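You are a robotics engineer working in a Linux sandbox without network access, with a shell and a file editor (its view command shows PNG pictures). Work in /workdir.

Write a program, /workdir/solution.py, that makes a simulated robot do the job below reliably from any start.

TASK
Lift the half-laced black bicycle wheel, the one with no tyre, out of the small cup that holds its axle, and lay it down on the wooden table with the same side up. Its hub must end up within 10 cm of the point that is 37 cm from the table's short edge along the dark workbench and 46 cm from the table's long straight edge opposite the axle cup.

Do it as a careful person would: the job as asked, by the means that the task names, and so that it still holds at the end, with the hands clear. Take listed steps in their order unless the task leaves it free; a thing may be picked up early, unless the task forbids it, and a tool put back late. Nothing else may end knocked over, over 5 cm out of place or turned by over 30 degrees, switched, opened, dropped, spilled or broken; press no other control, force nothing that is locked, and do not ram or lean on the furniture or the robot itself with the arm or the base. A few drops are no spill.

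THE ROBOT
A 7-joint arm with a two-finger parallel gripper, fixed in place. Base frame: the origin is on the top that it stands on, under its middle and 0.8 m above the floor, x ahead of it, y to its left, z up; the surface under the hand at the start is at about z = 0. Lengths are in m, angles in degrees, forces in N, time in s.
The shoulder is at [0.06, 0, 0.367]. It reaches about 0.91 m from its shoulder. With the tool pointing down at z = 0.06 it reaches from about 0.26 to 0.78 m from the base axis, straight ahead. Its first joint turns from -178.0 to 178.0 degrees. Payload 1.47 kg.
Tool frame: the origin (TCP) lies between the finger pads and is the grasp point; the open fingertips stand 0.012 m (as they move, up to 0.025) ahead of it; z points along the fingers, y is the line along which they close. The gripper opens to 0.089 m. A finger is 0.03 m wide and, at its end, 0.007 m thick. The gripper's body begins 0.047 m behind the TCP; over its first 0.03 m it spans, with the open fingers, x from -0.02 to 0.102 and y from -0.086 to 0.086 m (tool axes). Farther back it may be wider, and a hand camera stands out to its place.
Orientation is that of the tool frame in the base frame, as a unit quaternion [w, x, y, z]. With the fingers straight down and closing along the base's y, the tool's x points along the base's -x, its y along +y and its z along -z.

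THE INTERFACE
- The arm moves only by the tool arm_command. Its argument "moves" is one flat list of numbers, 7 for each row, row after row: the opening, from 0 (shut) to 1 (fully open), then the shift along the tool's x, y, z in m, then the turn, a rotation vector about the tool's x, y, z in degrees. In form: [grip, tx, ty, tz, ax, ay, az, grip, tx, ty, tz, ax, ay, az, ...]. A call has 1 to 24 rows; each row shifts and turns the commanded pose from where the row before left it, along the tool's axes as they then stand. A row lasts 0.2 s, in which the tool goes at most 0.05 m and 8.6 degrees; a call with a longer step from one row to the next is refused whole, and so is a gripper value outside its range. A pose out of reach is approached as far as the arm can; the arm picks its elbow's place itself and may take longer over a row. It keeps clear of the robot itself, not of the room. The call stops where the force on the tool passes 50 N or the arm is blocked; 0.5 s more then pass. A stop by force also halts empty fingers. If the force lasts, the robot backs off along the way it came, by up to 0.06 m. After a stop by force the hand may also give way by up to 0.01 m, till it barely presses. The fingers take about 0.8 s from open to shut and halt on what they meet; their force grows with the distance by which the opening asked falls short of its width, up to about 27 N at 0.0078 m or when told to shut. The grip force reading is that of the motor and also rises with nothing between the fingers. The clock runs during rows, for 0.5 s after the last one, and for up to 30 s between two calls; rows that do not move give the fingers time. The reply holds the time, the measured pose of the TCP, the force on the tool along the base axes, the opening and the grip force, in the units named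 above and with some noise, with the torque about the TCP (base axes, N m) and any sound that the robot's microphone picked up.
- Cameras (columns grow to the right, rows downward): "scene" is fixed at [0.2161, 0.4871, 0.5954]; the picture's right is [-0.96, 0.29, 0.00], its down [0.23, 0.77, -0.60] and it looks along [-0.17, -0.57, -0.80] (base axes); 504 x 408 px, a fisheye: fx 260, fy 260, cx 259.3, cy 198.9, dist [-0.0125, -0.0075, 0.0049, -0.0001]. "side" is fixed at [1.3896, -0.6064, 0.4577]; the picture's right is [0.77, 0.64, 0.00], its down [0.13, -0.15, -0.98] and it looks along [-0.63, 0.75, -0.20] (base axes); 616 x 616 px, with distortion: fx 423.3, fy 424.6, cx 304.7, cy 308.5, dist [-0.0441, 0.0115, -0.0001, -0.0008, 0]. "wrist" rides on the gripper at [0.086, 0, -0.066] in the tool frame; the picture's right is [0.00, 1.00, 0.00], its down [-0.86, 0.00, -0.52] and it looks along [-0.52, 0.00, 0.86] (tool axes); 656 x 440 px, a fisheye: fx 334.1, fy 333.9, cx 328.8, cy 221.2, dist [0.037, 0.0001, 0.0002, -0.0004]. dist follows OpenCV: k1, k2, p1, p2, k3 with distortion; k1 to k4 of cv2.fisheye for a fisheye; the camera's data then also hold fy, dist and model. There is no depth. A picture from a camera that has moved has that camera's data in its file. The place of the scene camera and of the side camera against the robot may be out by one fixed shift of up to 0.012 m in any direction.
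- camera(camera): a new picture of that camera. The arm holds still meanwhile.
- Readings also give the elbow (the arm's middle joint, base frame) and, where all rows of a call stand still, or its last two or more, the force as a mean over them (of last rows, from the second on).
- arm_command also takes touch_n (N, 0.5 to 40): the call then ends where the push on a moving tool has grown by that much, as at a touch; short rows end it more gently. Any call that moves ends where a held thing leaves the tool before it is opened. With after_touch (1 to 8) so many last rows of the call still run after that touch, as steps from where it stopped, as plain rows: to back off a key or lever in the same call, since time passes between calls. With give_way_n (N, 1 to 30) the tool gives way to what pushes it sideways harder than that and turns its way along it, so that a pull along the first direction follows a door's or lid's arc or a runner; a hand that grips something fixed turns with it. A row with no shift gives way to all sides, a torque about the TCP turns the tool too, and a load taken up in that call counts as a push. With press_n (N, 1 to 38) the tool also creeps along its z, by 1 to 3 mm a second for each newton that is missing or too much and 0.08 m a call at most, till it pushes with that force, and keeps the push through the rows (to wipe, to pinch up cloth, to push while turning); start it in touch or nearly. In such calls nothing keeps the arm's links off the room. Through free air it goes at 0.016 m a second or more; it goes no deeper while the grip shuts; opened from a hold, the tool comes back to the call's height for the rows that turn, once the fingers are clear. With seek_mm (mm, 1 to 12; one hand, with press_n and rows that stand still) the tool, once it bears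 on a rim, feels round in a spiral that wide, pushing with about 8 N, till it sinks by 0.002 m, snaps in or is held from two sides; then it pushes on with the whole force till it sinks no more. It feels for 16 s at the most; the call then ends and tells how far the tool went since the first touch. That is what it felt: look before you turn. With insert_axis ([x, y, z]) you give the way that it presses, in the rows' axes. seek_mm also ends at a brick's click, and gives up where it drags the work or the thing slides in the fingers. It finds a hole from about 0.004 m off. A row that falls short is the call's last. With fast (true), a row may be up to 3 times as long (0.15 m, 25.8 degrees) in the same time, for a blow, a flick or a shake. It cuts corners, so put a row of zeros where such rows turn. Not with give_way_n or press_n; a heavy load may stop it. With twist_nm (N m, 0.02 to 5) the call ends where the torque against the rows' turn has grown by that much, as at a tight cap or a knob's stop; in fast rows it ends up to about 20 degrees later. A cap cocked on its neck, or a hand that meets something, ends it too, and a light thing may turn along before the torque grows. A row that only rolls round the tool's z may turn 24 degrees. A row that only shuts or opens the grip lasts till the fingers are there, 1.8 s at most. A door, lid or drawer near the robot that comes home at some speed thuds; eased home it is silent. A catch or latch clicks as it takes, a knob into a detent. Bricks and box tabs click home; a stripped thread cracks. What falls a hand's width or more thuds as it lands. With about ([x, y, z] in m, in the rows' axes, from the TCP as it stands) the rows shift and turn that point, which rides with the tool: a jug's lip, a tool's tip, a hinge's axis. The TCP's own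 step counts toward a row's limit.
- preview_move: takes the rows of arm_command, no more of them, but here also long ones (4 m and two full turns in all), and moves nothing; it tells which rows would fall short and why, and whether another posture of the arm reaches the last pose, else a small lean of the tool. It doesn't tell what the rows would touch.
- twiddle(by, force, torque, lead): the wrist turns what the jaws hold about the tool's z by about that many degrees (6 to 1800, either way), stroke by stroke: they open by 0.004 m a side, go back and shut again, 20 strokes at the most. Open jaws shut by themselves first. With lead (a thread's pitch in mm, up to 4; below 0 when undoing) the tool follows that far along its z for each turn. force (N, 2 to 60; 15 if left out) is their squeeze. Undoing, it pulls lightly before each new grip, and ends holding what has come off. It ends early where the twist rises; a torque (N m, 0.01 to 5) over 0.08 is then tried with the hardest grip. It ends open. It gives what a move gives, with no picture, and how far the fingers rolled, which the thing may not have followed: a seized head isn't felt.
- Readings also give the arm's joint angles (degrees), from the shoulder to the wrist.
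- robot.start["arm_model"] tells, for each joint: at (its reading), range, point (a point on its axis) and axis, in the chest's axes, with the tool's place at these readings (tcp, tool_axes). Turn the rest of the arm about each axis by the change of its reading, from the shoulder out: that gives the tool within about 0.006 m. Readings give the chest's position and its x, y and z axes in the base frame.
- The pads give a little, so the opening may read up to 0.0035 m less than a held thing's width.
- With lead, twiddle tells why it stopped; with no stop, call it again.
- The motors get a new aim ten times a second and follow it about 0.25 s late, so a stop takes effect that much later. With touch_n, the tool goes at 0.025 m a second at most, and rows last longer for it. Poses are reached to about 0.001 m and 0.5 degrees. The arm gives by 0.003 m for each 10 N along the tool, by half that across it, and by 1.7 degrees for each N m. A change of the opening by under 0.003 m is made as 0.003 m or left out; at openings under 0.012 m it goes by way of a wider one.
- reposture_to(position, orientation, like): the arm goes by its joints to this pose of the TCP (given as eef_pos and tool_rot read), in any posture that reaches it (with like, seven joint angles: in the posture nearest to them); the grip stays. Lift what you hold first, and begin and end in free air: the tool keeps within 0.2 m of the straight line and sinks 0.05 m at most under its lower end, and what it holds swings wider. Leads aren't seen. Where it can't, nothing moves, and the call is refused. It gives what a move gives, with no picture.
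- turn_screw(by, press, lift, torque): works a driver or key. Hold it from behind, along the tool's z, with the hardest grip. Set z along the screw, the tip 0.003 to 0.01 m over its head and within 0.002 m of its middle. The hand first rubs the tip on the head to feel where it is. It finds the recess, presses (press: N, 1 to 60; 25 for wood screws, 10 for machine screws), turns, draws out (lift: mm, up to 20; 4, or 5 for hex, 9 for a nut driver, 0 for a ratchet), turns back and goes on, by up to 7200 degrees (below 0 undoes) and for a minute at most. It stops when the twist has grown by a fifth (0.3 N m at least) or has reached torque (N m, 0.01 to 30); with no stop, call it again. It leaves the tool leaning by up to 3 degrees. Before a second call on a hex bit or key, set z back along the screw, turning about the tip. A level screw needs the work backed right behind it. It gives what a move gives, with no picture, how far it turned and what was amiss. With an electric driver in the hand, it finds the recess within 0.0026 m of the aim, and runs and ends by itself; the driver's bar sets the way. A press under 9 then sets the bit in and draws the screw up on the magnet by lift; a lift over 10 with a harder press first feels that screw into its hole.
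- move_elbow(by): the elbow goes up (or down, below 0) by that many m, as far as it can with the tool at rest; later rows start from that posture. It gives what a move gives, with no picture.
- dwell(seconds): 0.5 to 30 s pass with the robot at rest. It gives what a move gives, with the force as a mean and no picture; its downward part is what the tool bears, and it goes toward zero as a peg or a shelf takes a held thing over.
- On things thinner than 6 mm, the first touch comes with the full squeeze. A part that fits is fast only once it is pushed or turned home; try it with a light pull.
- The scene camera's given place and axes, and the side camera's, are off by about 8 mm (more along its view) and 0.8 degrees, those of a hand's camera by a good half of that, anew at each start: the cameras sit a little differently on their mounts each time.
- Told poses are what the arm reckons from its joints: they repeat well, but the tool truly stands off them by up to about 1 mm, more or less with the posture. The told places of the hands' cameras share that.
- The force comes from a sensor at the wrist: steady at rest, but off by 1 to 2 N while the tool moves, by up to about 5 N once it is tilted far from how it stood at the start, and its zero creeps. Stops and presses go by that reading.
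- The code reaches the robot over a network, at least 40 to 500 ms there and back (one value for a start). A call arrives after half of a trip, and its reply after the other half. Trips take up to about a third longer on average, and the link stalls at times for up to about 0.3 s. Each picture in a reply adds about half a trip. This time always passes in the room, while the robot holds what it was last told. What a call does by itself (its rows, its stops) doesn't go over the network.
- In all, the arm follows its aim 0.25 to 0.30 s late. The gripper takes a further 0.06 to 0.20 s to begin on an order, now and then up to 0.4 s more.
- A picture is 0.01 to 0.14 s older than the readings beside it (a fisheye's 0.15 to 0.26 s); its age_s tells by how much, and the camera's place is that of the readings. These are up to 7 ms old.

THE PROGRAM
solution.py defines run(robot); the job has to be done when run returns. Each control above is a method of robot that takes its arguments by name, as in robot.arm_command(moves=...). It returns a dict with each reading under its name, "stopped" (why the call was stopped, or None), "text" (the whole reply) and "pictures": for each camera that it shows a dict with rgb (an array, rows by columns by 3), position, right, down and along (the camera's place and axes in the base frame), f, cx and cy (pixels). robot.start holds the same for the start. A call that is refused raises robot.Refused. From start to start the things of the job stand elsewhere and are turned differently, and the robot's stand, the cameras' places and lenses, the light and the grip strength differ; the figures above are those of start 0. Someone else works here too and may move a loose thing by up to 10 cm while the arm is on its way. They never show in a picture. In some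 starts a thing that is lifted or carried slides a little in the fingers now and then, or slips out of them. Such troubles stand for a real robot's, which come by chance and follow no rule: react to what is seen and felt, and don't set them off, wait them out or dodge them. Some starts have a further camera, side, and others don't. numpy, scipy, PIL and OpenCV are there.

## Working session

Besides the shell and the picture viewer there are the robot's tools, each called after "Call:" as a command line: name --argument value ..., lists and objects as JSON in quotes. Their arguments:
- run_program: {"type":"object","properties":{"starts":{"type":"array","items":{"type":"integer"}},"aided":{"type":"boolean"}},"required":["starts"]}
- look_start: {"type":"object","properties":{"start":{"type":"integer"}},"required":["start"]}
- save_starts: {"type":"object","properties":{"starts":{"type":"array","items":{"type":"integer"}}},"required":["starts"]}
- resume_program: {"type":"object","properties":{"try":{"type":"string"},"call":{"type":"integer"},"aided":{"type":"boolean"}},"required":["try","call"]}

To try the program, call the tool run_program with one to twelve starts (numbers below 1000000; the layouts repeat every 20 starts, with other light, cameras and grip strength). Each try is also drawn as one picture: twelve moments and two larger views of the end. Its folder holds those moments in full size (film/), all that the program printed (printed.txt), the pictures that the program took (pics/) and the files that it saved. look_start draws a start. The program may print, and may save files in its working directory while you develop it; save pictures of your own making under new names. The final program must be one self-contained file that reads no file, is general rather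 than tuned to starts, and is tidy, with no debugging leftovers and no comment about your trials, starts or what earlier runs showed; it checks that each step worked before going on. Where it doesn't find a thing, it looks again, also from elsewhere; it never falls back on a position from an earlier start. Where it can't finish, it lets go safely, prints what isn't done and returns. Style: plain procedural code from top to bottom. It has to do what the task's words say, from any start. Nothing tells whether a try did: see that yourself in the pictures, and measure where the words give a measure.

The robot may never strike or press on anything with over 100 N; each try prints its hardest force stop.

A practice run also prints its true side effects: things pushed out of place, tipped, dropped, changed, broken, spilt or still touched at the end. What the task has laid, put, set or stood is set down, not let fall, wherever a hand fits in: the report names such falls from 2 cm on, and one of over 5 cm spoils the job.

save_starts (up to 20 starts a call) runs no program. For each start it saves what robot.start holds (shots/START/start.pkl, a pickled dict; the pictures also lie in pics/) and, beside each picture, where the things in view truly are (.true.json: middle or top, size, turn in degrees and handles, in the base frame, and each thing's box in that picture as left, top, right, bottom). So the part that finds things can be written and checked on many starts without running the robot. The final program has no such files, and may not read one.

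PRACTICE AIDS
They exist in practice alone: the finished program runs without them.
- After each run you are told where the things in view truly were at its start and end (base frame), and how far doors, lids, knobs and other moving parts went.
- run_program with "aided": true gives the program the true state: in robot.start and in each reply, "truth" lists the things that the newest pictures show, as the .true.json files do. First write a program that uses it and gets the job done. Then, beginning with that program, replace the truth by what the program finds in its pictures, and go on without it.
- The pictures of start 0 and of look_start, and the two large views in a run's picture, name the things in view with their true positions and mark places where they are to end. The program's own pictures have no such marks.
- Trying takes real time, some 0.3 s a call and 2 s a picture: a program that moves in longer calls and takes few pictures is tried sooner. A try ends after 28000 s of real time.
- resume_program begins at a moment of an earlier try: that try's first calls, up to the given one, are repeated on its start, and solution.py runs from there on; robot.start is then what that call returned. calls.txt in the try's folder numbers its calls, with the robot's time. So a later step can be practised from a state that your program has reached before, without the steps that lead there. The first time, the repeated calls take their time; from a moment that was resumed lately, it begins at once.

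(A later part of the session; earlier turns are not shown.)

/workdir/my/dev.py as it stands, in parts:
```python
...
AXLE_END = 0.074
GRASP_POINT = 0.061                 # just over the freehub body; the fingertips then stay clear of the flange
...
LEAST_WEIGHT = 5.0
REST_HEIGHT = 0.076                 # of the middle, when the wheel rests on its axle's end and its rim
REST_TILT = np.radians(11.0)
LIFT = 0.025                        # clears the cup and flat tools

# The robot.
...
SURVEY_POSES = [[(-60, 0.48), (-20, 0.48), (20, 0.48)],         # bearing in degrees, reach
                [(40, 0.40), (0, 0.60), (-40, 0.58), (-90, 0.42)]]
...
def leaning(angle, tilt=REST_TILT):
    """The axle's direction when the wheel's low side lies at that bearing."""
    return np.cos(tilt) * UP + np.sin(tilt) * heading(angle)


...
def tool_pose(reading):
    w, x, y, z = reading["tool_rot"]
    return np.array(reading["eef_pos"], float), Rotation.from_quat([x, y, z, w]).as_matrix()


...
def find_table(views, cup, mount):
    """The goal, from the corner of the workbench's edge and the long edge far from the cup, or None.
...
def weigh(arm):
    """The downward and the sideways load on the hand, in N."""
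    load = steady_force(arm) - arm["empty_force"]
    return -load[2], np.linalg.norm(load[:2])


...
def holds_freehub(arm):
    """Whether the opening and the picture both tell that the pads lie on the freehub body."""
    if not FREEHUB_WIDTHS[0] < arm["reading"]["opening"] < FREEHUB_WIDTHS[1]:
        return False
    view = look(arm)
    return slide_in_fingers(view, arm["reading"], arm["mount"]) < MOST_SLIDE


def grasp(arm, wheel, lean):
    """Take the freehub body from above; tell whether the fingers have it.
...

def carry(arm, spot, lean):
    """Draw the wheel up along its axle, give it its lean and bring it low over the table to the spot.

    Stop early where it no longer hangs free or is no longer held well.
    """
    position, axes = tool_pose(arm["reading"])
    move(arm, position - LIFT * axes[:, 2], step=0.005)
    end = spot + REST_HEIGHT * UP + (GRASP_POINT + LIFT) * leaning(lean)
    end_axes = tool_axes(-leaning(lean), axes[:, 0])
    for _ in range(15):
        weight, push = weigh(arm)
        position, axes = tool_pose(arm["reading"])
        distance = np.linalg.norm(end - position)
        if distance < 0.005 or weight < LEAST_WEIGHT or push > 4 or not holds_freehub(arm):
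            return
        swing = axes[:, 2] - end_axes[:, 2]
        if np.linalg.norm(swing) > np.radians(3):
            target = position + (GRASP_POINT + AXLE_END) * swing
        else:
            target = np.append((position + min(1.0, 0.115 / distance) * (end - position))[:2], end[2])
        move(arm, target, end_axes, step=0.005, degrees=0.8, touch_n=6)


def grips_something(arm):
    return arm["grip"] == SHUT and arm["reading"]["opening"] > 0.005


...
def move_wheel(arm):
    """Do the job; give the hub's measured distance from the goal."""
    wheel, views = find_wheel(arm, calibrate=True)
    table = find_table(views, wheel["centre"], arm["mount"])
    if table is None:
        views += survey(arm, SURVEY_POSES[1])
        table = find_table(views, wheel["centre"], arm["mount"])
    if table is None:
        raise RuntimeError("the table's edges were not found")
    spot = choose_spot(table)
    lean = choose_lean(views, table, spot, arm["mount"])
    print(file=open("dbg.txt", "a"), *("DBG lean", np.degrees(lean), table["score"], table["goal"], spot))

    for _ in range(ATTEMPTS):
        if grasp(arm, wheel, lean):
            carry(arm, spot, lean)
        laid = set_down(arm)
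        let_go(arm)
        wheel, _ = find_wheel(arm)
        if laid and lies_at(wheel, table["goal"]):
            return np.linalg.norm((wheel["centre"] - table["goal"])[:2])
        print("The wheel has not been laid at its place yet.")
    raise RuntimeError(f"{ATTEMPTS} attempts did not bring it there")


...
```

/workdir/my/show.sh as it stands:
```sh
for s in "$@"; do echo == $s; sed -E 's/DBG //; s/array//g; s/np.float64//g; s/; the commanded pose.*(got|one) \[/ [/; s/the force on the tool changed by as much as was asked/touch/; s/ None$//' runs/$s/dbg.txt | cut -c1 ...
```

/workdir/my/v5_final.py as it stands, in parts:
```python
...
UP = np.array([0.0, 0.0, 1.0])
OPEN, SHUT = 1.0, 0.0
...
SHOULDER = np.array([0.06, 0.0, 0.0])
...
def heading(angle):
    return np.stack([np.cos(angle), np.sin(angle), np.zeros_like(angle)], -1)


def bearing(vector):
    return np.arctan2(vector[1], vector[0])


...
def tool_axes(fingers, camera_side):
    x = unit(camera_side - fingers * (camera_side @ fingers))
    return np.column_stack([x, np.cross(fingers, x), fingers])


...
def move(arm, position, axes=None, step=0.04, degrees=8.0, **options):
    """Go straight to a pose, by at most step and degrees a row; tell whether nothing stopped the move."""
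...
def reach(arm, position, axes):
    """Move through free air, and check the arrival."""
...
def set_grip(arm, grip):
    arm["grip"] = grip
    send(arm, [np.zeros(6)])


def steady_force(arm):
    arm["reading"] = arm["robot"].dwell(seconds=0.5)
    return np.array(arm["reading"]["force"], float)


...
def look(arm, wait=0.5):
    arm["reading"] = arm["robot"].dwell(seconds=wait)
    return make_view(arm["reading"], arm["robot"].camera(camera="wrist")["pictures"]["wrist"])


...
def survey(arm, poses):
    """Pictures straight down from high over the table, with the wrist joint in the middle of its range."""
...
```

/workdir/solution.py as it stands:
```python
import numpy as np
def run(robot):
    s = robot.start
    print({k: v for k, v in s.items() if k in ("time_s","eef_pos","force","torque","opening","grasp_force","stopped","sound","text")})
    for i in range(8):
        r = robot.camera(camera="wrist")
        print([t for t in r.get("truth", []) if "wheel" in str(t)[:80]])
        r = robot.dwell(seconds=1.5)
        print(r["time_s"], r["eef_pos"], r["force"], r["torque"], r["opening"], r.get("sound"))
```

View /workdir/my/fail35b.png

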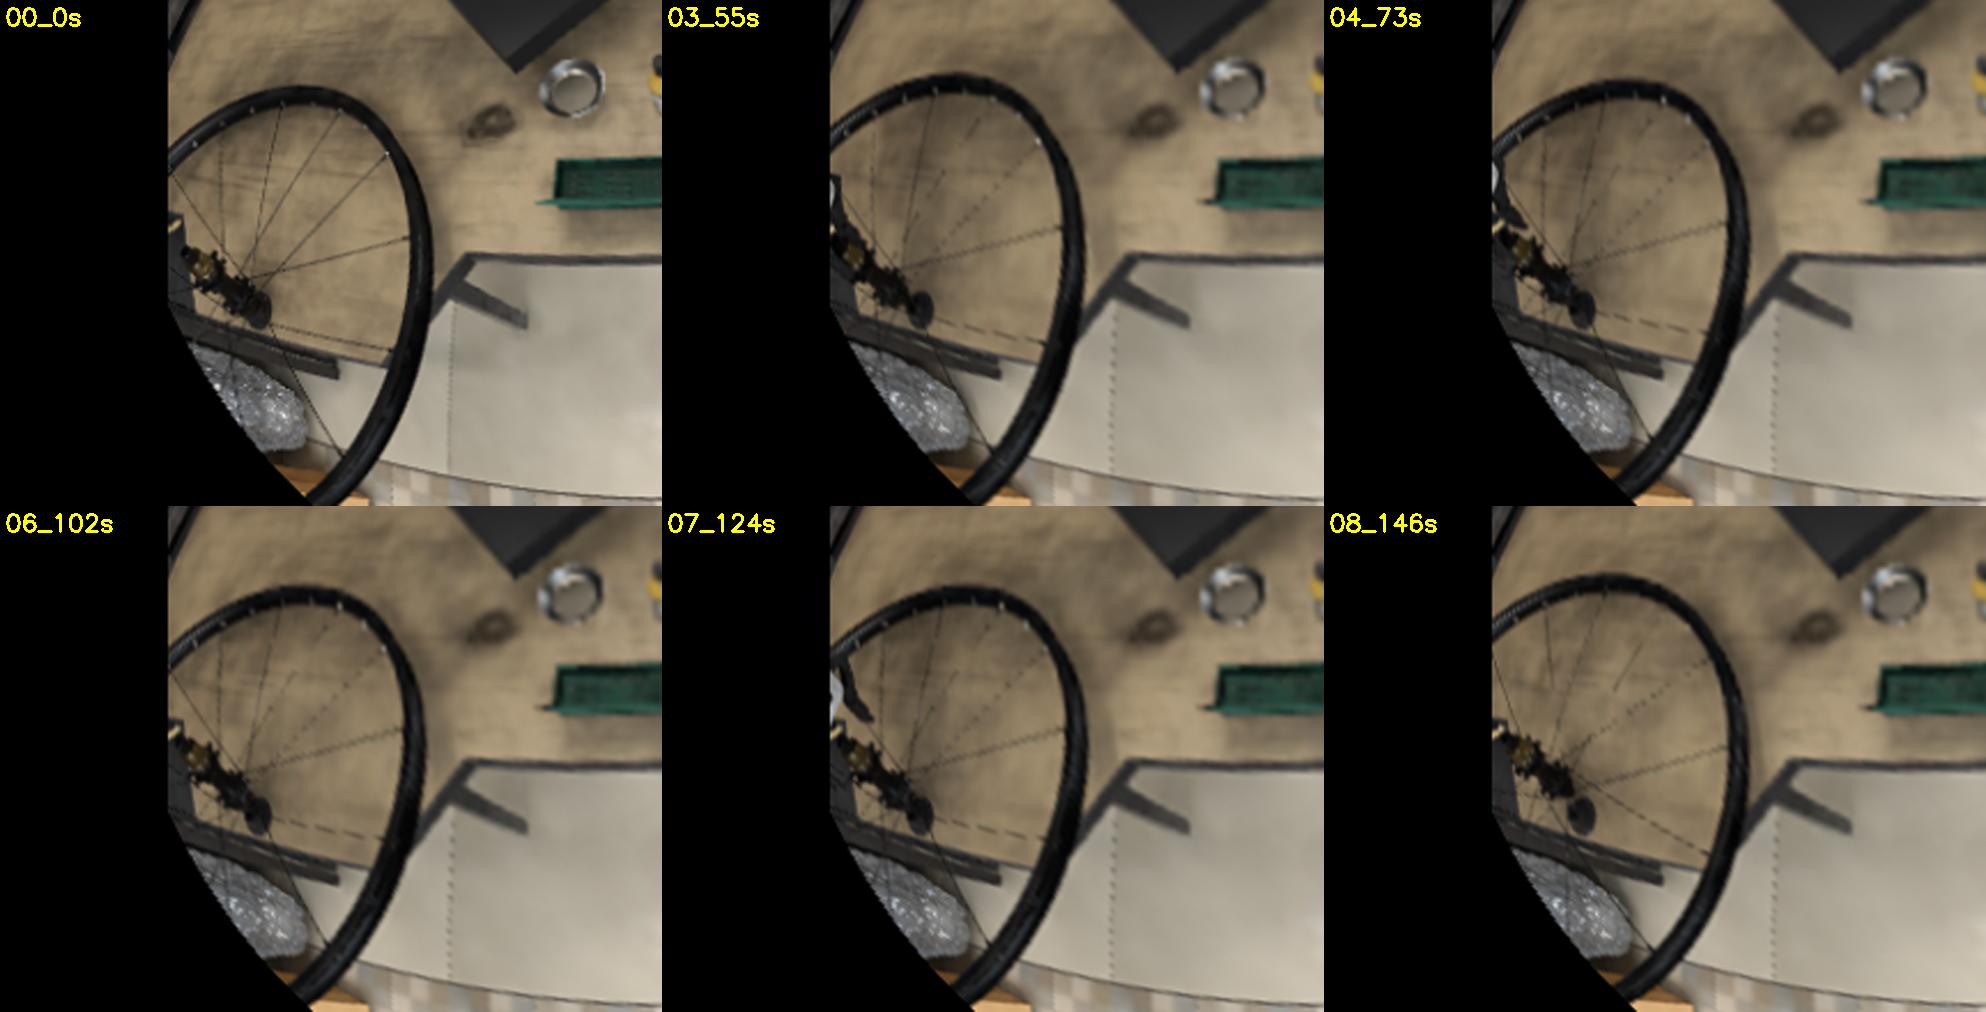

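Call:
resume_program --try "024_start615035" --call 76 --aided true

```text
start 615035: the program ran to its end; ended at 162 s after 16 calls; force stops 0; side effects: wheel tipped; wheel is still touched; bicycle wheel was let fall 3 cm into its place; picture: runs/025_start615035/film.png
truly, at the start (base frame, m): bicycle wheel middle [0.619, 0.15, 0.077], turned -64.0 degrees; lacing table top [0.191, -0.064, 0.0], turned -45.0 degrees
truly, at the end (base frame, m): bicycle wheel middle [0.678, 0.152, 0.058], turned -58.0 degrees; lacing table top [0.191, -0.064, 0.0], turned -45.0 degrees
, 0.172]\ntool_rot: [-0.109, 0.919, -0.377, 0.043]\nforce: [2.4, 1.6, 3.1]\ntorque: [-0.19, 0.11, 0.0]\nopening: 0.0347\ngrasp_force: 0.0\njoint angles: [-16.0, 22.0, 24.7, 122.4, -1.0, 27.1, 51.8]\nelbow: [0.214, -0.0211, 0.6208]\njoints allow a turn about the tool's z of: [160.0, -270.0]\nchest position: [-0.0001, 0.0, 0.3669]\nchest axes: [[1.0, 0.0, 0.0], [0.0, 1.0, 0.0], [0.0, 0.0, 1.0]]\nstopped in row 9: the force on the tool changed by as much as was asked; the commanded pose now lies on the row's line, as far along as the tool got", 'time_s': 137.6, 'eef_pos': [0.5915, 0.0964, 0.172], 'force': [2.4, 1.6, 3.1], 'torque': [-0.19, 0.11, 0.0], 'opening': 0.0347, 'grasp_force': 0.0}
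[{'name': 'bicycle wheel', 'centre': [0.673, 0.146, 0.061], 'size': [0.635, 0.635, 0.148], 'yaw': -61.0, 'tilt': 42, 'foot_top_z': [-0.228, 0.35]}]
140.6 [0.5882, 0.0953, 0.1694] [0.5, 1.1, 2.6] [-0.16, 0.16, -0.01] 0.0 None
[{'name': 'bicycle wheel', 'centre': [0.679, 0.15, 0.058], 'size': [0.635, 0.635, 0.148], 'yaw': -60.0, 'tilt': 46, 'foot_top_z': [-0.236, 0.352]}]
143.6 [0.5883, 0.0953, 0.1694] [0.4, 1.2, 2.5] [-0.18, 0.14, -0.02] 0.0 None
[{'name': 'bicycle wheel', 'centre': [0.679, 0.15, 0.058], 'size': [0.635, 0.635, 0.148], 'yaw': -60.0, 'tilt': 46, 'foot_top_z': [-0.236, 0.353]}]
146.7 [0.5883, 0.0953, 0.1694] [0.5, 1.1, 2.5] [-0.15, 0.17, -0.03] 0.0 None
[{'name': 'bicycle wheel', 'centre': [0.679, 0.151, 0.058], 'size': [0.635, 0.635, 0.148], 'yaw': -60.0, 'tilt': 46, 'foot_top_z': [-0.237, 0.353]}]
149.8 [0.5882, 0.0954, 0.1694] [0.5, 1.1, 2.6] [-0.17, 0.16, -0.02] 0.0 None
[{'name': 'bicycle wheel', 'centre': [0.679, 0.151, 0.058], 'size': [0.635, 0.635, 0.148], 'yaw': -59.0, 'tilt': 46, 'foot_top_z': [-0.238, 0.354]}]
152.8 [0.5882, 0.0954, 0.1694] [0.4, 1.1, 2.6] [-0.16, 0.15, -0.03] 0.0 None
[{'name': 'bicycle wheel', 'centre': [0.679, 0.151, 0.058], 'size': [0.635, 0.635, 0.148], 'yaw': -59.0, 'tilt': 46, 'foot_top_z': [-0.239, 0.355]}]
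155.8 [0.5882, 0.0954, 0.1694] [0.4, 1.0, 2.5] [-0.14, 0.16, -0.02] 0.0 None
[{'name': 'bicycle wheel', 'centre': [0.678, 0.151, 0.058], 'size': [0.635, 0.635, 0.148], 'yaw': -59.0, 'tilt': 46, 'foot_top_z': [-0.239, 0.356]}]
158.8 [0.5882, 0.0954, 0.1694] [0.5, 1.2, 2.5] [-0.18, 0.16, -0.02] 0.0 None
[{'name': 'bicycle wheel', 'centre': [0.678, 0.152, 0.058], 'size': [0.635, 0.635, 0.148], 'yaw': -59.0, 'tilt': 46, 'foot_top_z': [-0.24, 0.356]}]
161.8 [0.5882, 0.0954, 0.1694] [0.5, 1.1, 2.5] [-0.15, 0.16, -0.02] 0.0 None
```

```bash
cd /workdir && cp my/dev.py my/v5_dev.py && sed '/^def run(robot)/,$d' my/v5_final.py > solution.py && cat >> solution.py <<'E'
def run(robot):
    arm = {"robot": robot, "reading": robot.start, "grip": OPEN, "mount": np.zeros(6), "empty_force": np.zeros(3)}
    cup = np.array([0.619, 0.15, 0.0]) + 0.0145 * heading(np.radians(45))
    survey(arm, [(20, 0.48)])
    out = heading(bearing(cup - SHOULDER))
    # oblique close views of the cup
    for roll, pitch, dist in ((0, 0, 0.06), (0, 25, 0.07), (np.pi / 2, 30, 0.07)):
        side = heading(bearing(out) + roll)
        f = -np.cos(np.radians(pitch)) * UP - np.sin(np.radians(pitch)) * side
        try:
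            reach(arm, cup - dist * f + 0.01 * UP, tool_axes(f, side))
        except RuntimeError as e:
            print(e)
        look(arm)
    reach(arm, cup + 0.09 * UP, tool_axes(-UP, out))
    set_grip(arm, SHUT)
    for off in (-0.07, -0.03, -0.02, -0.01, 0.0):
        p = cup + off * out
        reach(arm, p + 0.06 * UP, tool_axes(-UP, out))
        move(arm, p + 0.0 * UP, step=0.002, touch_n=3)
        f = steady_force(arm)
        print(off, arm["reading"]["eef_pos"], f)
        move(arm, p + 0.06 * UP)
E
```

```text
(no output)
```

Call:
resume_program --try "024_start615035" --call 90 --aided true

```text
start 615035: the program ran to its end; ended at 227 s after 34 calls; force stops 0; side effects: wheel tipped; wheel on the floor; picture: runs/026_start615035/film.png
truly, at the start (base frame, m): bicycle wheel middle [0.619, 0.15, 0.077], turned -64.0 degrees; lacing table top [0.191, -0.064, 0.0], turned -45.0 degrees
truly, at the end (base frame, m): bicycle wheel middle [0.85, 0.354, -0.726], turned 166.0 degrees; lacing table top [0.191, -0.064, 0.0], turned -45.0 degrees
-0.07 [0.5618, 0.1414, 0.0245] [ 0.  -0.1  0.3]
-0.03 [0.6003, 0.152, 0.0397] [-0.1 -0.3  0.4]
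-0.02 [0.6106, 0.1547, 0.0404] [ 0.3 -0.4  0.1]
-0.01 [0.6192, 0.1576, 0.0408] [ 0.4 -0.3  0.1]
0.0 [0.6297, 0.161, 0.0442] [ 0.2 -0.4  0.4]
```

```bash
cd /workdir && ls runs/026_start615035/pics | grep png | tr '\n' ' '; python - <<'E'
import cv2,numpy as np,glob
fs=sorted(glob.glob('runs/026_start615035/pics/*wrist.png'))[-3:]
ims=[cv2.resize(cv2.imread(f)[120:360,200:460],None,fx=2.5,fy=2.5,interpolation=cv2.INTER_CUBIC) for f in fs]
im=np.hstack(ims); im=(255*(im/255.)**0.6).astype(np.uint8)
cv2.imwrite('my/cup.png',im)
E
```

```text
117_wrist.png 120_wrist.png 124_wrist.png 127_wrist.png 131_wrist.png 
```

View /workdir/my/cup.png

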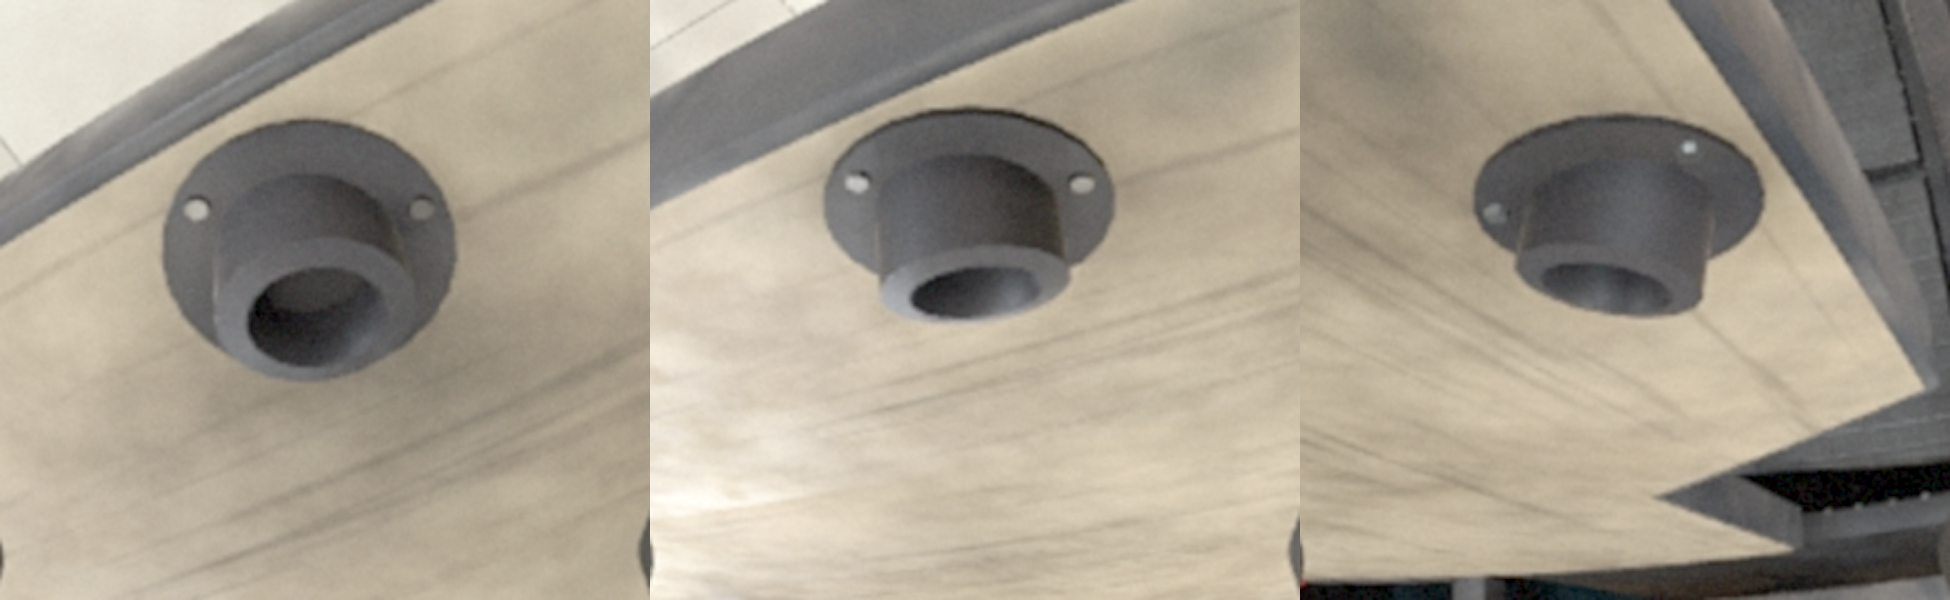

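```bash
cd /workdir && for d in runs/0*; do n=$(grep -c "not been laid\|not .*yet\|again" $d/printed.txt 2>/dev/null); [ "$n" -gt 0 ] && echo -n "$(basename $d):$n "; done; echo; echo; for f in runs/0{0,1,2}*/dbg.txt; do awk -v f=$f '/weigh/{ if ($0 ~ /\] 0\.0(1|2|0|30|31)?[0-9]* [0-9.]+ (None|.*)$/) {} } /stop.*touch|stop.*changed|leaves|left/{ if (match($0,/0\.03[5-9][0-9]*$/) && $0 !~ /0\.1[34][0-9]*\] \[/) print f, substr($0,1,22), substr($0,length($0)-55)}' $f; done | head -50
```

```text
008_start47:1 011_start54:2 012_start14:1 012_start16:1 012_start18:1 012_start7:2 013_start1061:2 013_start1069:2 014_start1073:1 014_start2367:1 014_start2378:1 015_start3104:2 015_start3107:2 016_start3116:1 016_start3119:5 016_start501238:1 016_start88134:2 017_start36:1 017_start44:1 017_start45:1 017_start48:1 017_start50:1 020_start46:1 020_start48:1 021_start4201:1 021_start4203:2 022_start4212:1 023_start73122:1 024_start615033:1 024_start615035:1 

runs/011_start54/dbg.txt DBG stop stopped in ro tool got [0.6635, 0.0418, 0.165] [0.3, 0.1, -0.4] 0.0352
runs/012_start7/dbg.txt DBG stop stopped in ro ool got [0.5906, 0.0956, 0.1657] [0.1, 0.0, -0.4] 0.0357
runs/013_start1069/dbg.txt DBG stop stopped in ro ool got [0.5909, 0.0998, 0.1658] [0.2, -0.1, 0.0] 0.0355
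runs/014_start1073/dbg.txt DBG stop stopped in ro ol got [0.6616, 0.1045, 0.1653] [-0.3, 0.6, -0.3] 0.0352
runs/017_start36/dbg.txt DBG stop stopped in ro ol got [0.6744, 0.1982, 0.1711] [-3.4, -2.7, 7.0] 0.0368
runs/017_start36/dbg.txt DBG stop stopped in ro tool got [0.5887, 0.0465, 0.1695] [0.4, 0.9, 0.5] 0.0356
runs/017_start48/dbg.txt DBG stop stopped in ro ol got [0.6237, 0.1312, 0.1662] [-0.3, -0.2, 0.0] 0.0352
runs/021_start4201/dbg.txt DBG stop stopped in ro ool got [0.6467, 0.0801, 0.1684] [-0.7, 0.2, 6.1] 0.0363
runs/021_start4203/dbg.txt DBG stop stopped in ro tool got [0.6703, 0.1209, 0.1632] [0.0, -0.1, 0.9] 0.036bash: [: : integer expected
awk: fatal: cannot open file `runs/00*/dbg.txt' for reading: No such file or directory
```

```bash
cd /workdir && python - <<'E'
import glob,re,collections
first=collections.Counter(); second=collections.Counter()
for f in glob.glob('runs/0[12]*/dbg.txt'):
    if f[5:8]<'015': continue
    L=open(f).read().splitlines()
    k=None
    for l in L:
        if 'weigh' in l and re.search(r'\] 0\.08[0-9]+ ',l): k=0
        elif 'slide' in l and k is not None:
            v=float(l.split()[2])
            if k==0: first[v]+=1; v0=v
            if k==1: second[round(v-v0,3)]+=1
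            k+=1
print(sorted(first.items())); print(sorted(second.items()))
E
bash my/show.sh 016_start3119 | grep -v "shows" | cut -c1-110 | head -90
```

```text
[(-0.003, 5), (-0.002, 11), (-0.001, 24), (0.0, 12), (0.001, 15), (0.002, 10), (0.004, 1)]
[(-0.001, 29), (0.0, 34), (0.001, 4), (0.015, 1), (0.016, 1), (0.018, 1)]
== 016_start3119
fine (([0.7265, 0.1144, 0.0768]), (-135.0), (10.9), ([-0., -1., -4., -2., -1., -8.]))
lean -135.0 0.7822077981570437 [ 0.54971349 -0.1966983   0.        ] [ 0.54971349 -0.1966983   0.        ]
weigh 38.4 [0.7188, 0.1062, 0.1354] [0.3, 0.3, 0.0] [-0.05, 0.05, 0.0] 0.0888 0.1
slide -0.001 37.1
weigh 45.3 [0.7146, 0.1029, 0.1657] [0.4, 0.2, -8.8] [-0.1, 0.13, 0.01] 0.0348 24.6
slide -0.002 33.6
stop stopped in row 20: touch [0.6725, 0.0255, 0.1645] [0.3, 0.3, -8.6] 0.034
weigh 52.3 [0.6725, 0.0256, 0.1645] [0.4, 0.2, -8.6] [-0.1, 0.12, 0.01] 0.034 23.0
slide 0.004 34.4
stop stopped in row 13: touch [0.6447, -0.0216, 0.1616] [0.3, -0.4, -8.7] 0.0324
weigh 57.8 [0.6447, -0.0215, 0.1645] [0.3, 0.1, -8.7] [-0.1, 0.12, 0.01] 0.0324 25.1
slide 0.011 31.3
weigh 60.1 [0.6447, -0.0214, 0.1645] [0.2, 0.2, -8.7] [-0.1, 0.1, 0.0] 0.0324 25.1
stop stopped in row 12: touch [0.6474, -0.0184, 0.1467] [0.0, 0.3, -7.1] 0.0324
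weigh 64.1 [0.6478, -0.0186, 0.1467] [0.3, 0.1, -8.2] [-0.11, 0.09, 0.01] 0.0324 24.4
weigh 66.0 [0.648, -0.0191, 0.1465] [-0.1, -0.4, -0.7] [-0.08, 0.09, 0.02] 0.0324 24.7
fine (([ 0.6547, -0.0117,  0.0743]), (-142.0), (10.4), ([-0., -1., -4., -2., -1., -8.]))
weigh 110.6 [0.6452, -0.0177, 0.132] [0.3, 0.1, -0.1] [-0.03, 0.03, 0.0] 0.0888 0.1
slide -0.001 36.1
weigh 116.5 [0.6413, -0.0216, 0.1633] [-0.1, -0.7, 2.4] [-0.06, 0.03, 0.01] 0.0188 25.0
weigh 117.6 [0.6413, -0.0216, 0.1633] [-0.1, -0.6, 2.4] [-0.07, 0.03, 0.01] 0.0188 24.7
weigh 118.7 [0.6413, -0.0216, 0.1633] [0.0, -0.6, 2.4] [-0.05, 0.04, 0.01] 0.0188 24.8
fine (([ 0.6536, -0.0125,  0.0743]), (-142.0), (10.4), ([-0., -1., -4., -2., -1., -8.]))
weigh 162.9 [0.6458, -0.0192, 0.1336] [0.3, 0.2, -0.2] [-0.03, 0.04, 0.01] 0.0888 0.0
slide -0.002 32.6
weigh 168.7 [0.6413, -0.0223, 0.1623] [0.3, 0.2, -8.8] [-0.12, 0.12, 0.0] 0.0312 25.3
slide 0.014 36.0
weigh 171.0 [0.6413, -0.0223, 0.1623] [0.3, 0.1, -8.9] [-0.1, 0.12, 0.0] 0.0312 24.5
stop stopped in row 8: touch [0.643, -0.0211, 0.1523] [0.5, 0.0, -7.7] 0.0312
weigh 174.2 [0.6432, -0.0211, 0.1523] [0.3, 0.0, -8.7] [-0.09, 0.12, 0.01] 0.0312 25.1
weigh 176.1 [0.6436, -0.0214, 0.1521] [0.0, -0.7, -0.8] [-0.13, 0.08, 0.02] 0.0312 25.2
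fine (([ 0.6535, -0.0138,  0.0743]), (-142.0), (10.5), ([-0., -1., -4., -2., -1., -8.]))
weigh 222.2 [0.6442, -0.021, 0.1328] [0.3, 0.3, 0.0] [-0.04, 0.06, 0.01] 0.0888 0.2
slide -0.001 33.6
stop stopped in row 7: the held thing left the tool [0.6413, -0.0237, 0.1623] [-0.5, -0.5, 0.1] 0.0188
weigh 228.2 [0.6411, -0.024, 0.1623] [-0.3, -0.4, -0.3] [-0.22, 0.16, 0.0] 0.0188 25.2
weigh 229.3 [0.6411, -0.024, 0.1623] [-0.3, -0.6, -0.2] [-0.19, 0.14, 0.0] 0.0188 24.9
weigh 230.4 [0.6411, -0.024, 0.1623] [-0.2, -0.4, -0.2] [-0.21, 0.16, 0.0] 0.0188 24.8
fine (([ 0.6522, -0.0135,  0.0743]), (-144.0), (10.5), ([-0., -1., -4., -2., -1., -8.]))
weigh 274.6 [0.6429, -0.0201, 0.1312] [0.3, 0.2, -0.3] [-0.03, 0.04, 0.01] 0.0888 0.1
slide -0.002 35.4
weigh 281.8 [0.6386, -0.0228, 0.1603] [0.3, 0.2, -8.9] [-0.09, 0.11, 0.0] 0.0344 25.1
slide -0.002 34.7
stop stopped in row 8: touch [0.6248, -0.0497, 0.1628] [0.1, 0.5, -0.3] 0.0348
weigh 286.2 [0.6237, -0.0496, 0.1614] [0.1, -0.1, -0.2] [-0.11, 0.07, 0.0] 0.0188 25.1
weigh 287.3 [0.6238, -0.0495, 0.1614] [-0.2, -0.1, -0.2] [-0.12, 0.05, 0.0] 0.0188 24.6
weigh 288.4 [0.6238, -0.0495, 0.1614] [-0.3, -0.1, -0.1] [-0.11, 0.05, 0.0] 0.0188 24.7
fine (([ 0.6369, -0.0407,  0.0744]), (-144.0), (10.3), ([-0., -1., -4., -2., -1., -8.]))
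weigh 334.4 [0.6282, -0.0472, 0.133] [0.3, 0.5, -0.4] [-0.08, 0.04, 0.01] 0.0888 0.0
slide -0.001 35.7
weigh 340.6 [0.6234, -0.0504, 0.1621] [0.3, 0.5, -9.0] [-0.13, 0.1, 0.0] 0.0344 24.7
slide -0.001 33.1
stop stopped in row 24: touch [0.5721, -0.1456, 0.1626] [0.0, 0.4, -9.1] 0.0332
weigh 348.3 [0.5722, -0.1455, 0.1626] [-0.1, 0.4, -9.1] [-0.12, 0.06, 0.0] 0.0332 22.3
slide 0.004 35.5
weigh 354.2 [0.5381, -0.209, 0.1635] [0.2, 0.4, -9.2] [-0.13, 0.09, 0.01] 0.0332 22.9
slide 0.004 32.4
weigh 356.5 [0.5381, -0.209, 0.1635] [0.3, 0.4, -9.2] [-0.13, 0.1, 0.0] 0.0332 22.4
stop stopped in row 15: touch [0.5416, -0.2058, 0.1392] [0.3, 0.5, -9.0] 0.0332
weigh 361.2 [0.5411, -0.2057, 0.1396] [0.3, 0.2, -9.0] [-0.1, 0.11, 0.02] 0.0332 22.6
weigh 363.1 [0.5413, -0.2059, 0.1392] [-0.3, -0.2, -1.1] [-0.11, 0.07, 0.01] 0.0332 22.4
fine (([ 0.5615, -0.1755,  0.0745]), (71.0), (10.4), ([-0., -1., -4., -2., -1., -8.]))
```

```bash
cd /workdir && python - <<'E'
s=open('my/dev.py').read()
s=s.replace('''LIFT = 0.025                        # clears the cup and flat tools
''','''
# Carrying. The lengths count along the axle.
CUP_LIFT = 0.022
PAST_CUP = 0.05
CARRY_LIFT = 0.012                  # so low that a wheel that slips stays between the fingers
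CARRY_TILT = np.radians(9.5)        # the axle's end is lowest; a wheel that lands on its rim first rocks over
''')
s=s.replace("# Carrying. The lengths count along the axle.","# Carrying.")
s=s.replace('''CUP_LIFT = 0.022
PAST_CUP = 0.05
''','''CUP_LIFT = 0.022                    # takes the axle's end over the cup's lip
PAST_CUP = 0.05
''')
a=s.index('def carry(arm'); b=s.index('def grips_something')
s=s[:a]+'''def hangs_well(arm):
    """Whether the hand bears the whole wheel, with nothing in its way, and still holds it well."""
    weight, push = weigh(arm)
    return weight > LEAST_WEIGHT and push < 4 and holds_freehub(arm)


def lift(arm, wheel, cup):
    """Draw the wheel up along its axle; from the cup, go on down its slope till the axle is past the cup.

    Tell whether it got there.
    """
    position, axes = tool_pose(arm["reading"])
    if np.linalg.norm((wheel["centre"] - cup)[:2]) > 0.02:
        return move(arm, position + CARRY_LIFT * wheel["axis"], step=0.005)
    axis, downhill = (leaning(bearing(wheel["axis"]), CARRY_TILT + angle) for angle in (0, np.pi / 2))
    top = position + CUP_LIFT * wheel["axis"] + (GRASP_POINT + AXLE_END) * (axis - wheel["axis"])
    if not move(arm, top, tool_axes(-axis, axes[:, 0]), step=0.005) or not hangs_well(arm):
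        return False
    for _ in range(4):
        position, _ = tool_pose(arm["reading"])
        if move(arm, position + (PAST_CUP - (position - top) @ downhill) * downhill, step=0.005, touch_n=6):
            return True
        if weigh(arm)[0] < LEAST_WEIGHT:
            break
    return False


def carry(arm, spot, lean):
    """Give the wheel its lean and bring it low over the table to the spot, for as long as it hangs well."""
    axis = leaning(lean, CARRY_TILT)
    end = spot + REST_HEIGHT * UP + (GRASP_POINT + CARRY_LIFT) * axis
    end_axes = tool_axes(-axis, tool_pose(arm["reading"])[1][:, 0])
    for _ in range(15):
        position, axes = tool_pose(arm["reading"])
        distance = np.linalg.norm(end - position)
        if distance < 0.005 or not hangs_well(arm):
            return
        swing = axis + axes[:, 2]
        if np.linalg.norm(swing) > np.radians(3):
            target = position + (GRASP_POINT + AXLE_END) * swing
        else:
            target = np.append((position + min(1.0, 0.115 / distance) * (end - position))[:2], end[2])
        move(arm, target, end_axes, step=0.005, degrees=0.8, touch_n=6)


'''+s[b:]
s=s.replace('''    table = find_table(views, wheel["centre"], arm["mount"])
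    if table is None:
        views += survey(arm, SURVEY_POSES[1])
        table = find_table(views, wheel["centre"], arm["mount"])
''','''    cup = wheel["centre"]
    table = find_table(views, cup, arm["mount"])
    if table is None:
        views += survey(arm, SURVEY_POSES[1])
        table = find_table(views, cup, arm["mount"])
''')
s=s.replace('''        if grasp(arm, wheel, lean):
''','''        if grasp(arm, wheel, lean) and lift(arm, wheel, cup):
''')
# truth logging for aided runs
s=s.replace('''    view = look(arm)
    return slide_in''','''    view = look(arm)
    return slide_in''')
open('my/dev.py','w').write(s)
E
cat > my/truthlog.py <<'E'


# --- test harness
_run = run
class _Wrap:
    def __init__(self, robot):
        self._r = robot; self.start = robot.start; self.Refused = robot.Refused; self.n = 0
    def _log(self, r, tag):
        for t in r.get("truth", []) or []:
            if t["name"] == "bicycle wheel":
                print("DBG truth", tag, t["centre"], t.get("tilt"), t["foot_top_z"], file=open("dbg.txt", "a"))
    def camera(self, **k):
        r = self._r.camera(**k)
        if r["pictures"]["wrist"]["position"][2] < 0.3: self._log(r, "look")
        return r
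    def dwell(self, **k):
        return self._r.dwell(**k)
    def reposture_to(self, **k):
        return self._r.reposture_to(**k)
    def arm_command(self, **k):
        r = self._r.arm_command(**k)
        if r["stopped"] and k.get("touch_n") in (6, None): self._log(self._r.camera(camera="wrist"), "stop")
        return r
def run(robot):
    _run(_Wrap(robot))
E
cat my/dev.py my/truthlog.py > solution.py; python -c "import solution"; rm -rf __pycache__
```

```text
(no output)
```

Call:
run_program --starts '[615035,4201,4203,54,7,1069,1073,36,48,3119,88134,3104]' --aided true

```text
start 615035: the program ran to its end; ended at 146 s after 77 calls; force stops 0; side effects: none; picture: runs/027_start615035/film.png
truly, at the start (base frame, m): bicycle wheel middle [0.619, 0.15, 0.077], turned -64.0 degrees; lacing table top [0.191, -0.064, 0.0], turned -45.0 degrees
truly, at the end (base frame, m): bicycle wheel middle [0.49, -0.158, 0.074], turned -65.0 degrees; lacing table top [0.191, -0.064, 0.0], turned -45.0 degrees
Done: the wheel lies on the table, its hub 4.8 cm from the goal.

start 4201: the program ran to its end; ended at 151 s after 76 calls; force stops 0; side effects: none; picture: runs/027_start4201/film.png
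truly, at the start (base frame, m): bicycle wheel middle [0.69, 0.15, 0.077], turned -64.0 degrees; lacing table top [0.262, -0.064, 0.0], turned -45.0 degrees
truly, at the end (base frame, m): bicycle wheel middle [0.511, -0.167, 0.074], turned -66.0 degrees; lacing table top [0.262, -0.064, 0.0], turned -45.0 degrees
Done: the wheel lies on the table, its hub 0.1 cm from the goal.

start 4203: the program ran to its end; ended at 117 s after 76 calls; force stops 0; side effects: none; picture: runs/027_start4203/film.png
truly, at the start (base frame, m): bicycle wheel middle [0.69, 0.15, 0.077], turned -64.0 degrees; lacing table top [0.262, -0.064, 0.0], turned -45.0 degrees
truly, at the end (base frame, m): bicycle wheel middle [0.513, -0.163, 0.074], turned -64.0 degrees; lacing table top [0.262, -0.064, 0.0], turned -45.0 degrees
Done: the wheel lies on the table, its hub 0.2 cm from the goal.

start 54: the program ran to its end; ended at 148 s after 81 calls; force stops 0; side effects: none; picture: runs/027_start54/film.png
truly, at the start (base frame, m): bicycle wheel middle [0.69, 0.079, 0.077], turned -64.0 degrees; lacing table top [0.262, -0.134, 0.0], turned -45.0 degrees; nipple dish middle [0.163, 0.177, 0.011], turned -45.0 degrees
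truly, at the end (base frame, m): bicycle wheel middle [0.51, -0.231, 0.074], turned -65.0 degrees; lacing table top [0.262, -0.134, 0.0], turned -45.0 degrees
Done: the wheel lies on the table, its hub 0.2 cm from the goal.

start 7: the program ran to its end; ended at 179 s after 116 calls; force stops 0; side effects: none; picture: runs/027_start7/film.png
truly, at the start (base frame, m): bicycle wheel middle [0.619, 0.15, 0.077], turned -64.0 degrees; lacing table top [0.191, -0.064, 0.0], turned -45.0 degrees
truly, at the end (base frame, m): bicycle wheel middle [0.491, -0.156, 0.074], turned -64.0 degrees; lacing table top [0.191, -0.064, 0.0], turned -45.0 degrees
The wheel has not been laid at its place yet.
Done: the wheel lies on the table, its hub 5.0 cm from the goal.

start 1069: the program ran to its end; ended at 152 s after 79 calls; force stops 0; side effects: none; picture: runs/027_start1069/film.png
truly, at the start (base frame, m): bicycle wheel middle [0.619, 0.15, 0.077], turned -64.0 degrees; lacing table top [0.191, -0.064, 0.0], turned -45.0 degrees
truly, at the end (base frame, m): bicycle wheel middle [0.489, -0.161, 0.074], turned -65.0 degrees; lacing table top [0.191, -0.064, 0.0], turned -45.0 degrees
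Done: the wheel lies on the table, its hub 4.8 cm from the goal.

start 1073: the program ran to its end; ended at 139 s after 78 calls; force stops 0; side effects: none; picture: runs/027_start1073/film.png
truly, at the start (base frame, m): bicycle wheel middle [0.69, 0.15, 0.077], turned -64.0 degrees; lacing table top [0.262, -0.064, 0.0], turned -45.0 degrees
truly, at the end (base frame, m): bicycle wheel middle [0.513, -0.162, 0.074], turned -65.0 degrees; lacing table top [0.262, -0.064, 0.0], turned -45.0 degrees
Done: the wheel lies on the table, its hub 0.1 cm from the goal.

start 36: the program ran to its end; ended at 127 s after 76 calls; force stops 0; side effects: none; picture: runs/027_start36/film.png
truly, at the start (base frame, m): bicycle wheel middle [0.69, 0.221, 0.077], turned -64.0 degrees; lacing table top [0.262, 0.007, 0.0], turned -45.0 degrees
truly, at the end (base frame, m): bicycle wheel middle [0.513, -0.09, 0.074], turned -65.0 degrees; lacing table top [0.262, 0.007, 0.0], turned -45.0 degrees
Done: the wheel lies on the table, its hub 0.1 cm from the goal.

start 48: the program ran to its end; ended at 117 s after 78 calls; force stops 0; side effects: none; picture: runs/027_start48/film.png
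truly, at the start (base frame, m): bicycle wheel middle [0.655, 0.185, 0.077], turned -64.0 degrees; lacing table top [0.226, -0.028, 0.0], turned -45.0 degrees; spoke box lid middle [0.135, 0.503, 0.058], turned to 115.0 degrees (shut 0.0, open 150.0); bottle cap middle [0.056, 0.382, 0.089], turned -45.0 degrees; nipple dish middle [0.127, 0.283, 0.011], turned -45.0 degrees; spoke box middle [0.109, 0.477, 0.015], turned -45.0 degrees; spare spoke middle [0.12, 0.488, 0.005], turned -139.0 degrees; oil bottle middle [0.056, 0.382, 0.047], turned -45.0 degrees; spare spoke middle [0.113, 0.481, 0.005], turned -139.0 degrees; spare spoke middle [0.106, 0.474, 0.005], turned -139.0 degrees; spare spoke middle [0.099, 0.467, 0.005], turned -139.0 degrees
truly, at the end (base frame, m): bicycle wheel middle [0.504, -0.119, 0.074], turned -64.0 degrees; lacing table top [0.226, -0.028, 0.0], turned -45.0 degrees
truly, parts that move: spoke box lid turns from 0 (shut) to 150 (open) degrees: 115 at the start, 115 to 115 on the way, 115 at the end
Done: the wheel lies on the table, its hub 2.6 cm from the goal.

start 3119: the program ran to its end; ended at 118 s after 78 calls; force stops 0; side effects: none; picture: runs/027_start3119/film.png
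truly, at the start (base frame, m): bicycle wheel middle [0.725, 0.114, 0.077], turned -64.0 degrees; lacing table top [0.297, -0.099, 0.0], turned -45.0 degrees; nipple dish middle [0.198, 0.212, 0.011], turned -45.0 degrees; bottle cap middle [0.127, 0.311, 0.089], turned -45.0 degrees; oil bottle middle [0.127, 0.311, 0.047], turned -45.0 degrees; spoke box lid middle [0.206, 0.432, 0.058], turned to 115.0 degrees (shut 0.0, open 150.0)
truly, at the end (base frame, m): bicycle wheel middle [0.548, -0.198, 0.074], turned -64.0 degrees; lacing table top [0.297, -0.099, 0.0], turned -45.0 degrees
truly, parts that move: spoke box lid turns from 0 (shut) to 150 (open) degrees: 115 at the start, 115 to 115 on the way, 115 at the end
Done: the wheel lies on the table, its hub 0.2 cm from the goal.

start 88134: the program ran to its end; ended at 207 s after 117 calls; force stops 0; side effects: none; picture: runs/027_start88134/film.png
truly, at the start (base frame, m): bicycle wheel middle [0.69, 0.079, 0.077], turned -64.0 degrees; lacing table top [0.262, -0.134, 0.0], turned -45.0 degrees
truly, at the end (base frame, m): bicycle wheel middle [0.513, -0.233, 0.074], turned -65.0 degrees; lacing table top [0.262, -0.134, 0.0], turned -45.0 degrees
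The wheel has not been laid at its place yet.
Done: the wheel lies on the table, its hub 0.1 cm from the goal.

start 3104: the program ran to its end; ended at 134 s after 81 calls; force stops 0; side effects: none; picture: runs/027_start3104/film.png
truly, at the start (base frame, m): bicycle wheel middle [0.655, 0.115, 0.077], turned -64.0 degrees; lacing table top [0.226, -0.099, 0.0], turned -45.0 degrees
truly, at the end (base frame, m): bicycle wheel middle [0.505, -0.197, 0.074], turned -68.0 degrees; lacing table top [0.226, -0.099, 0.0], turned -45.0 degrees
Done: the wheel lies on the table, its hub 2.7 cm from the goal.
```

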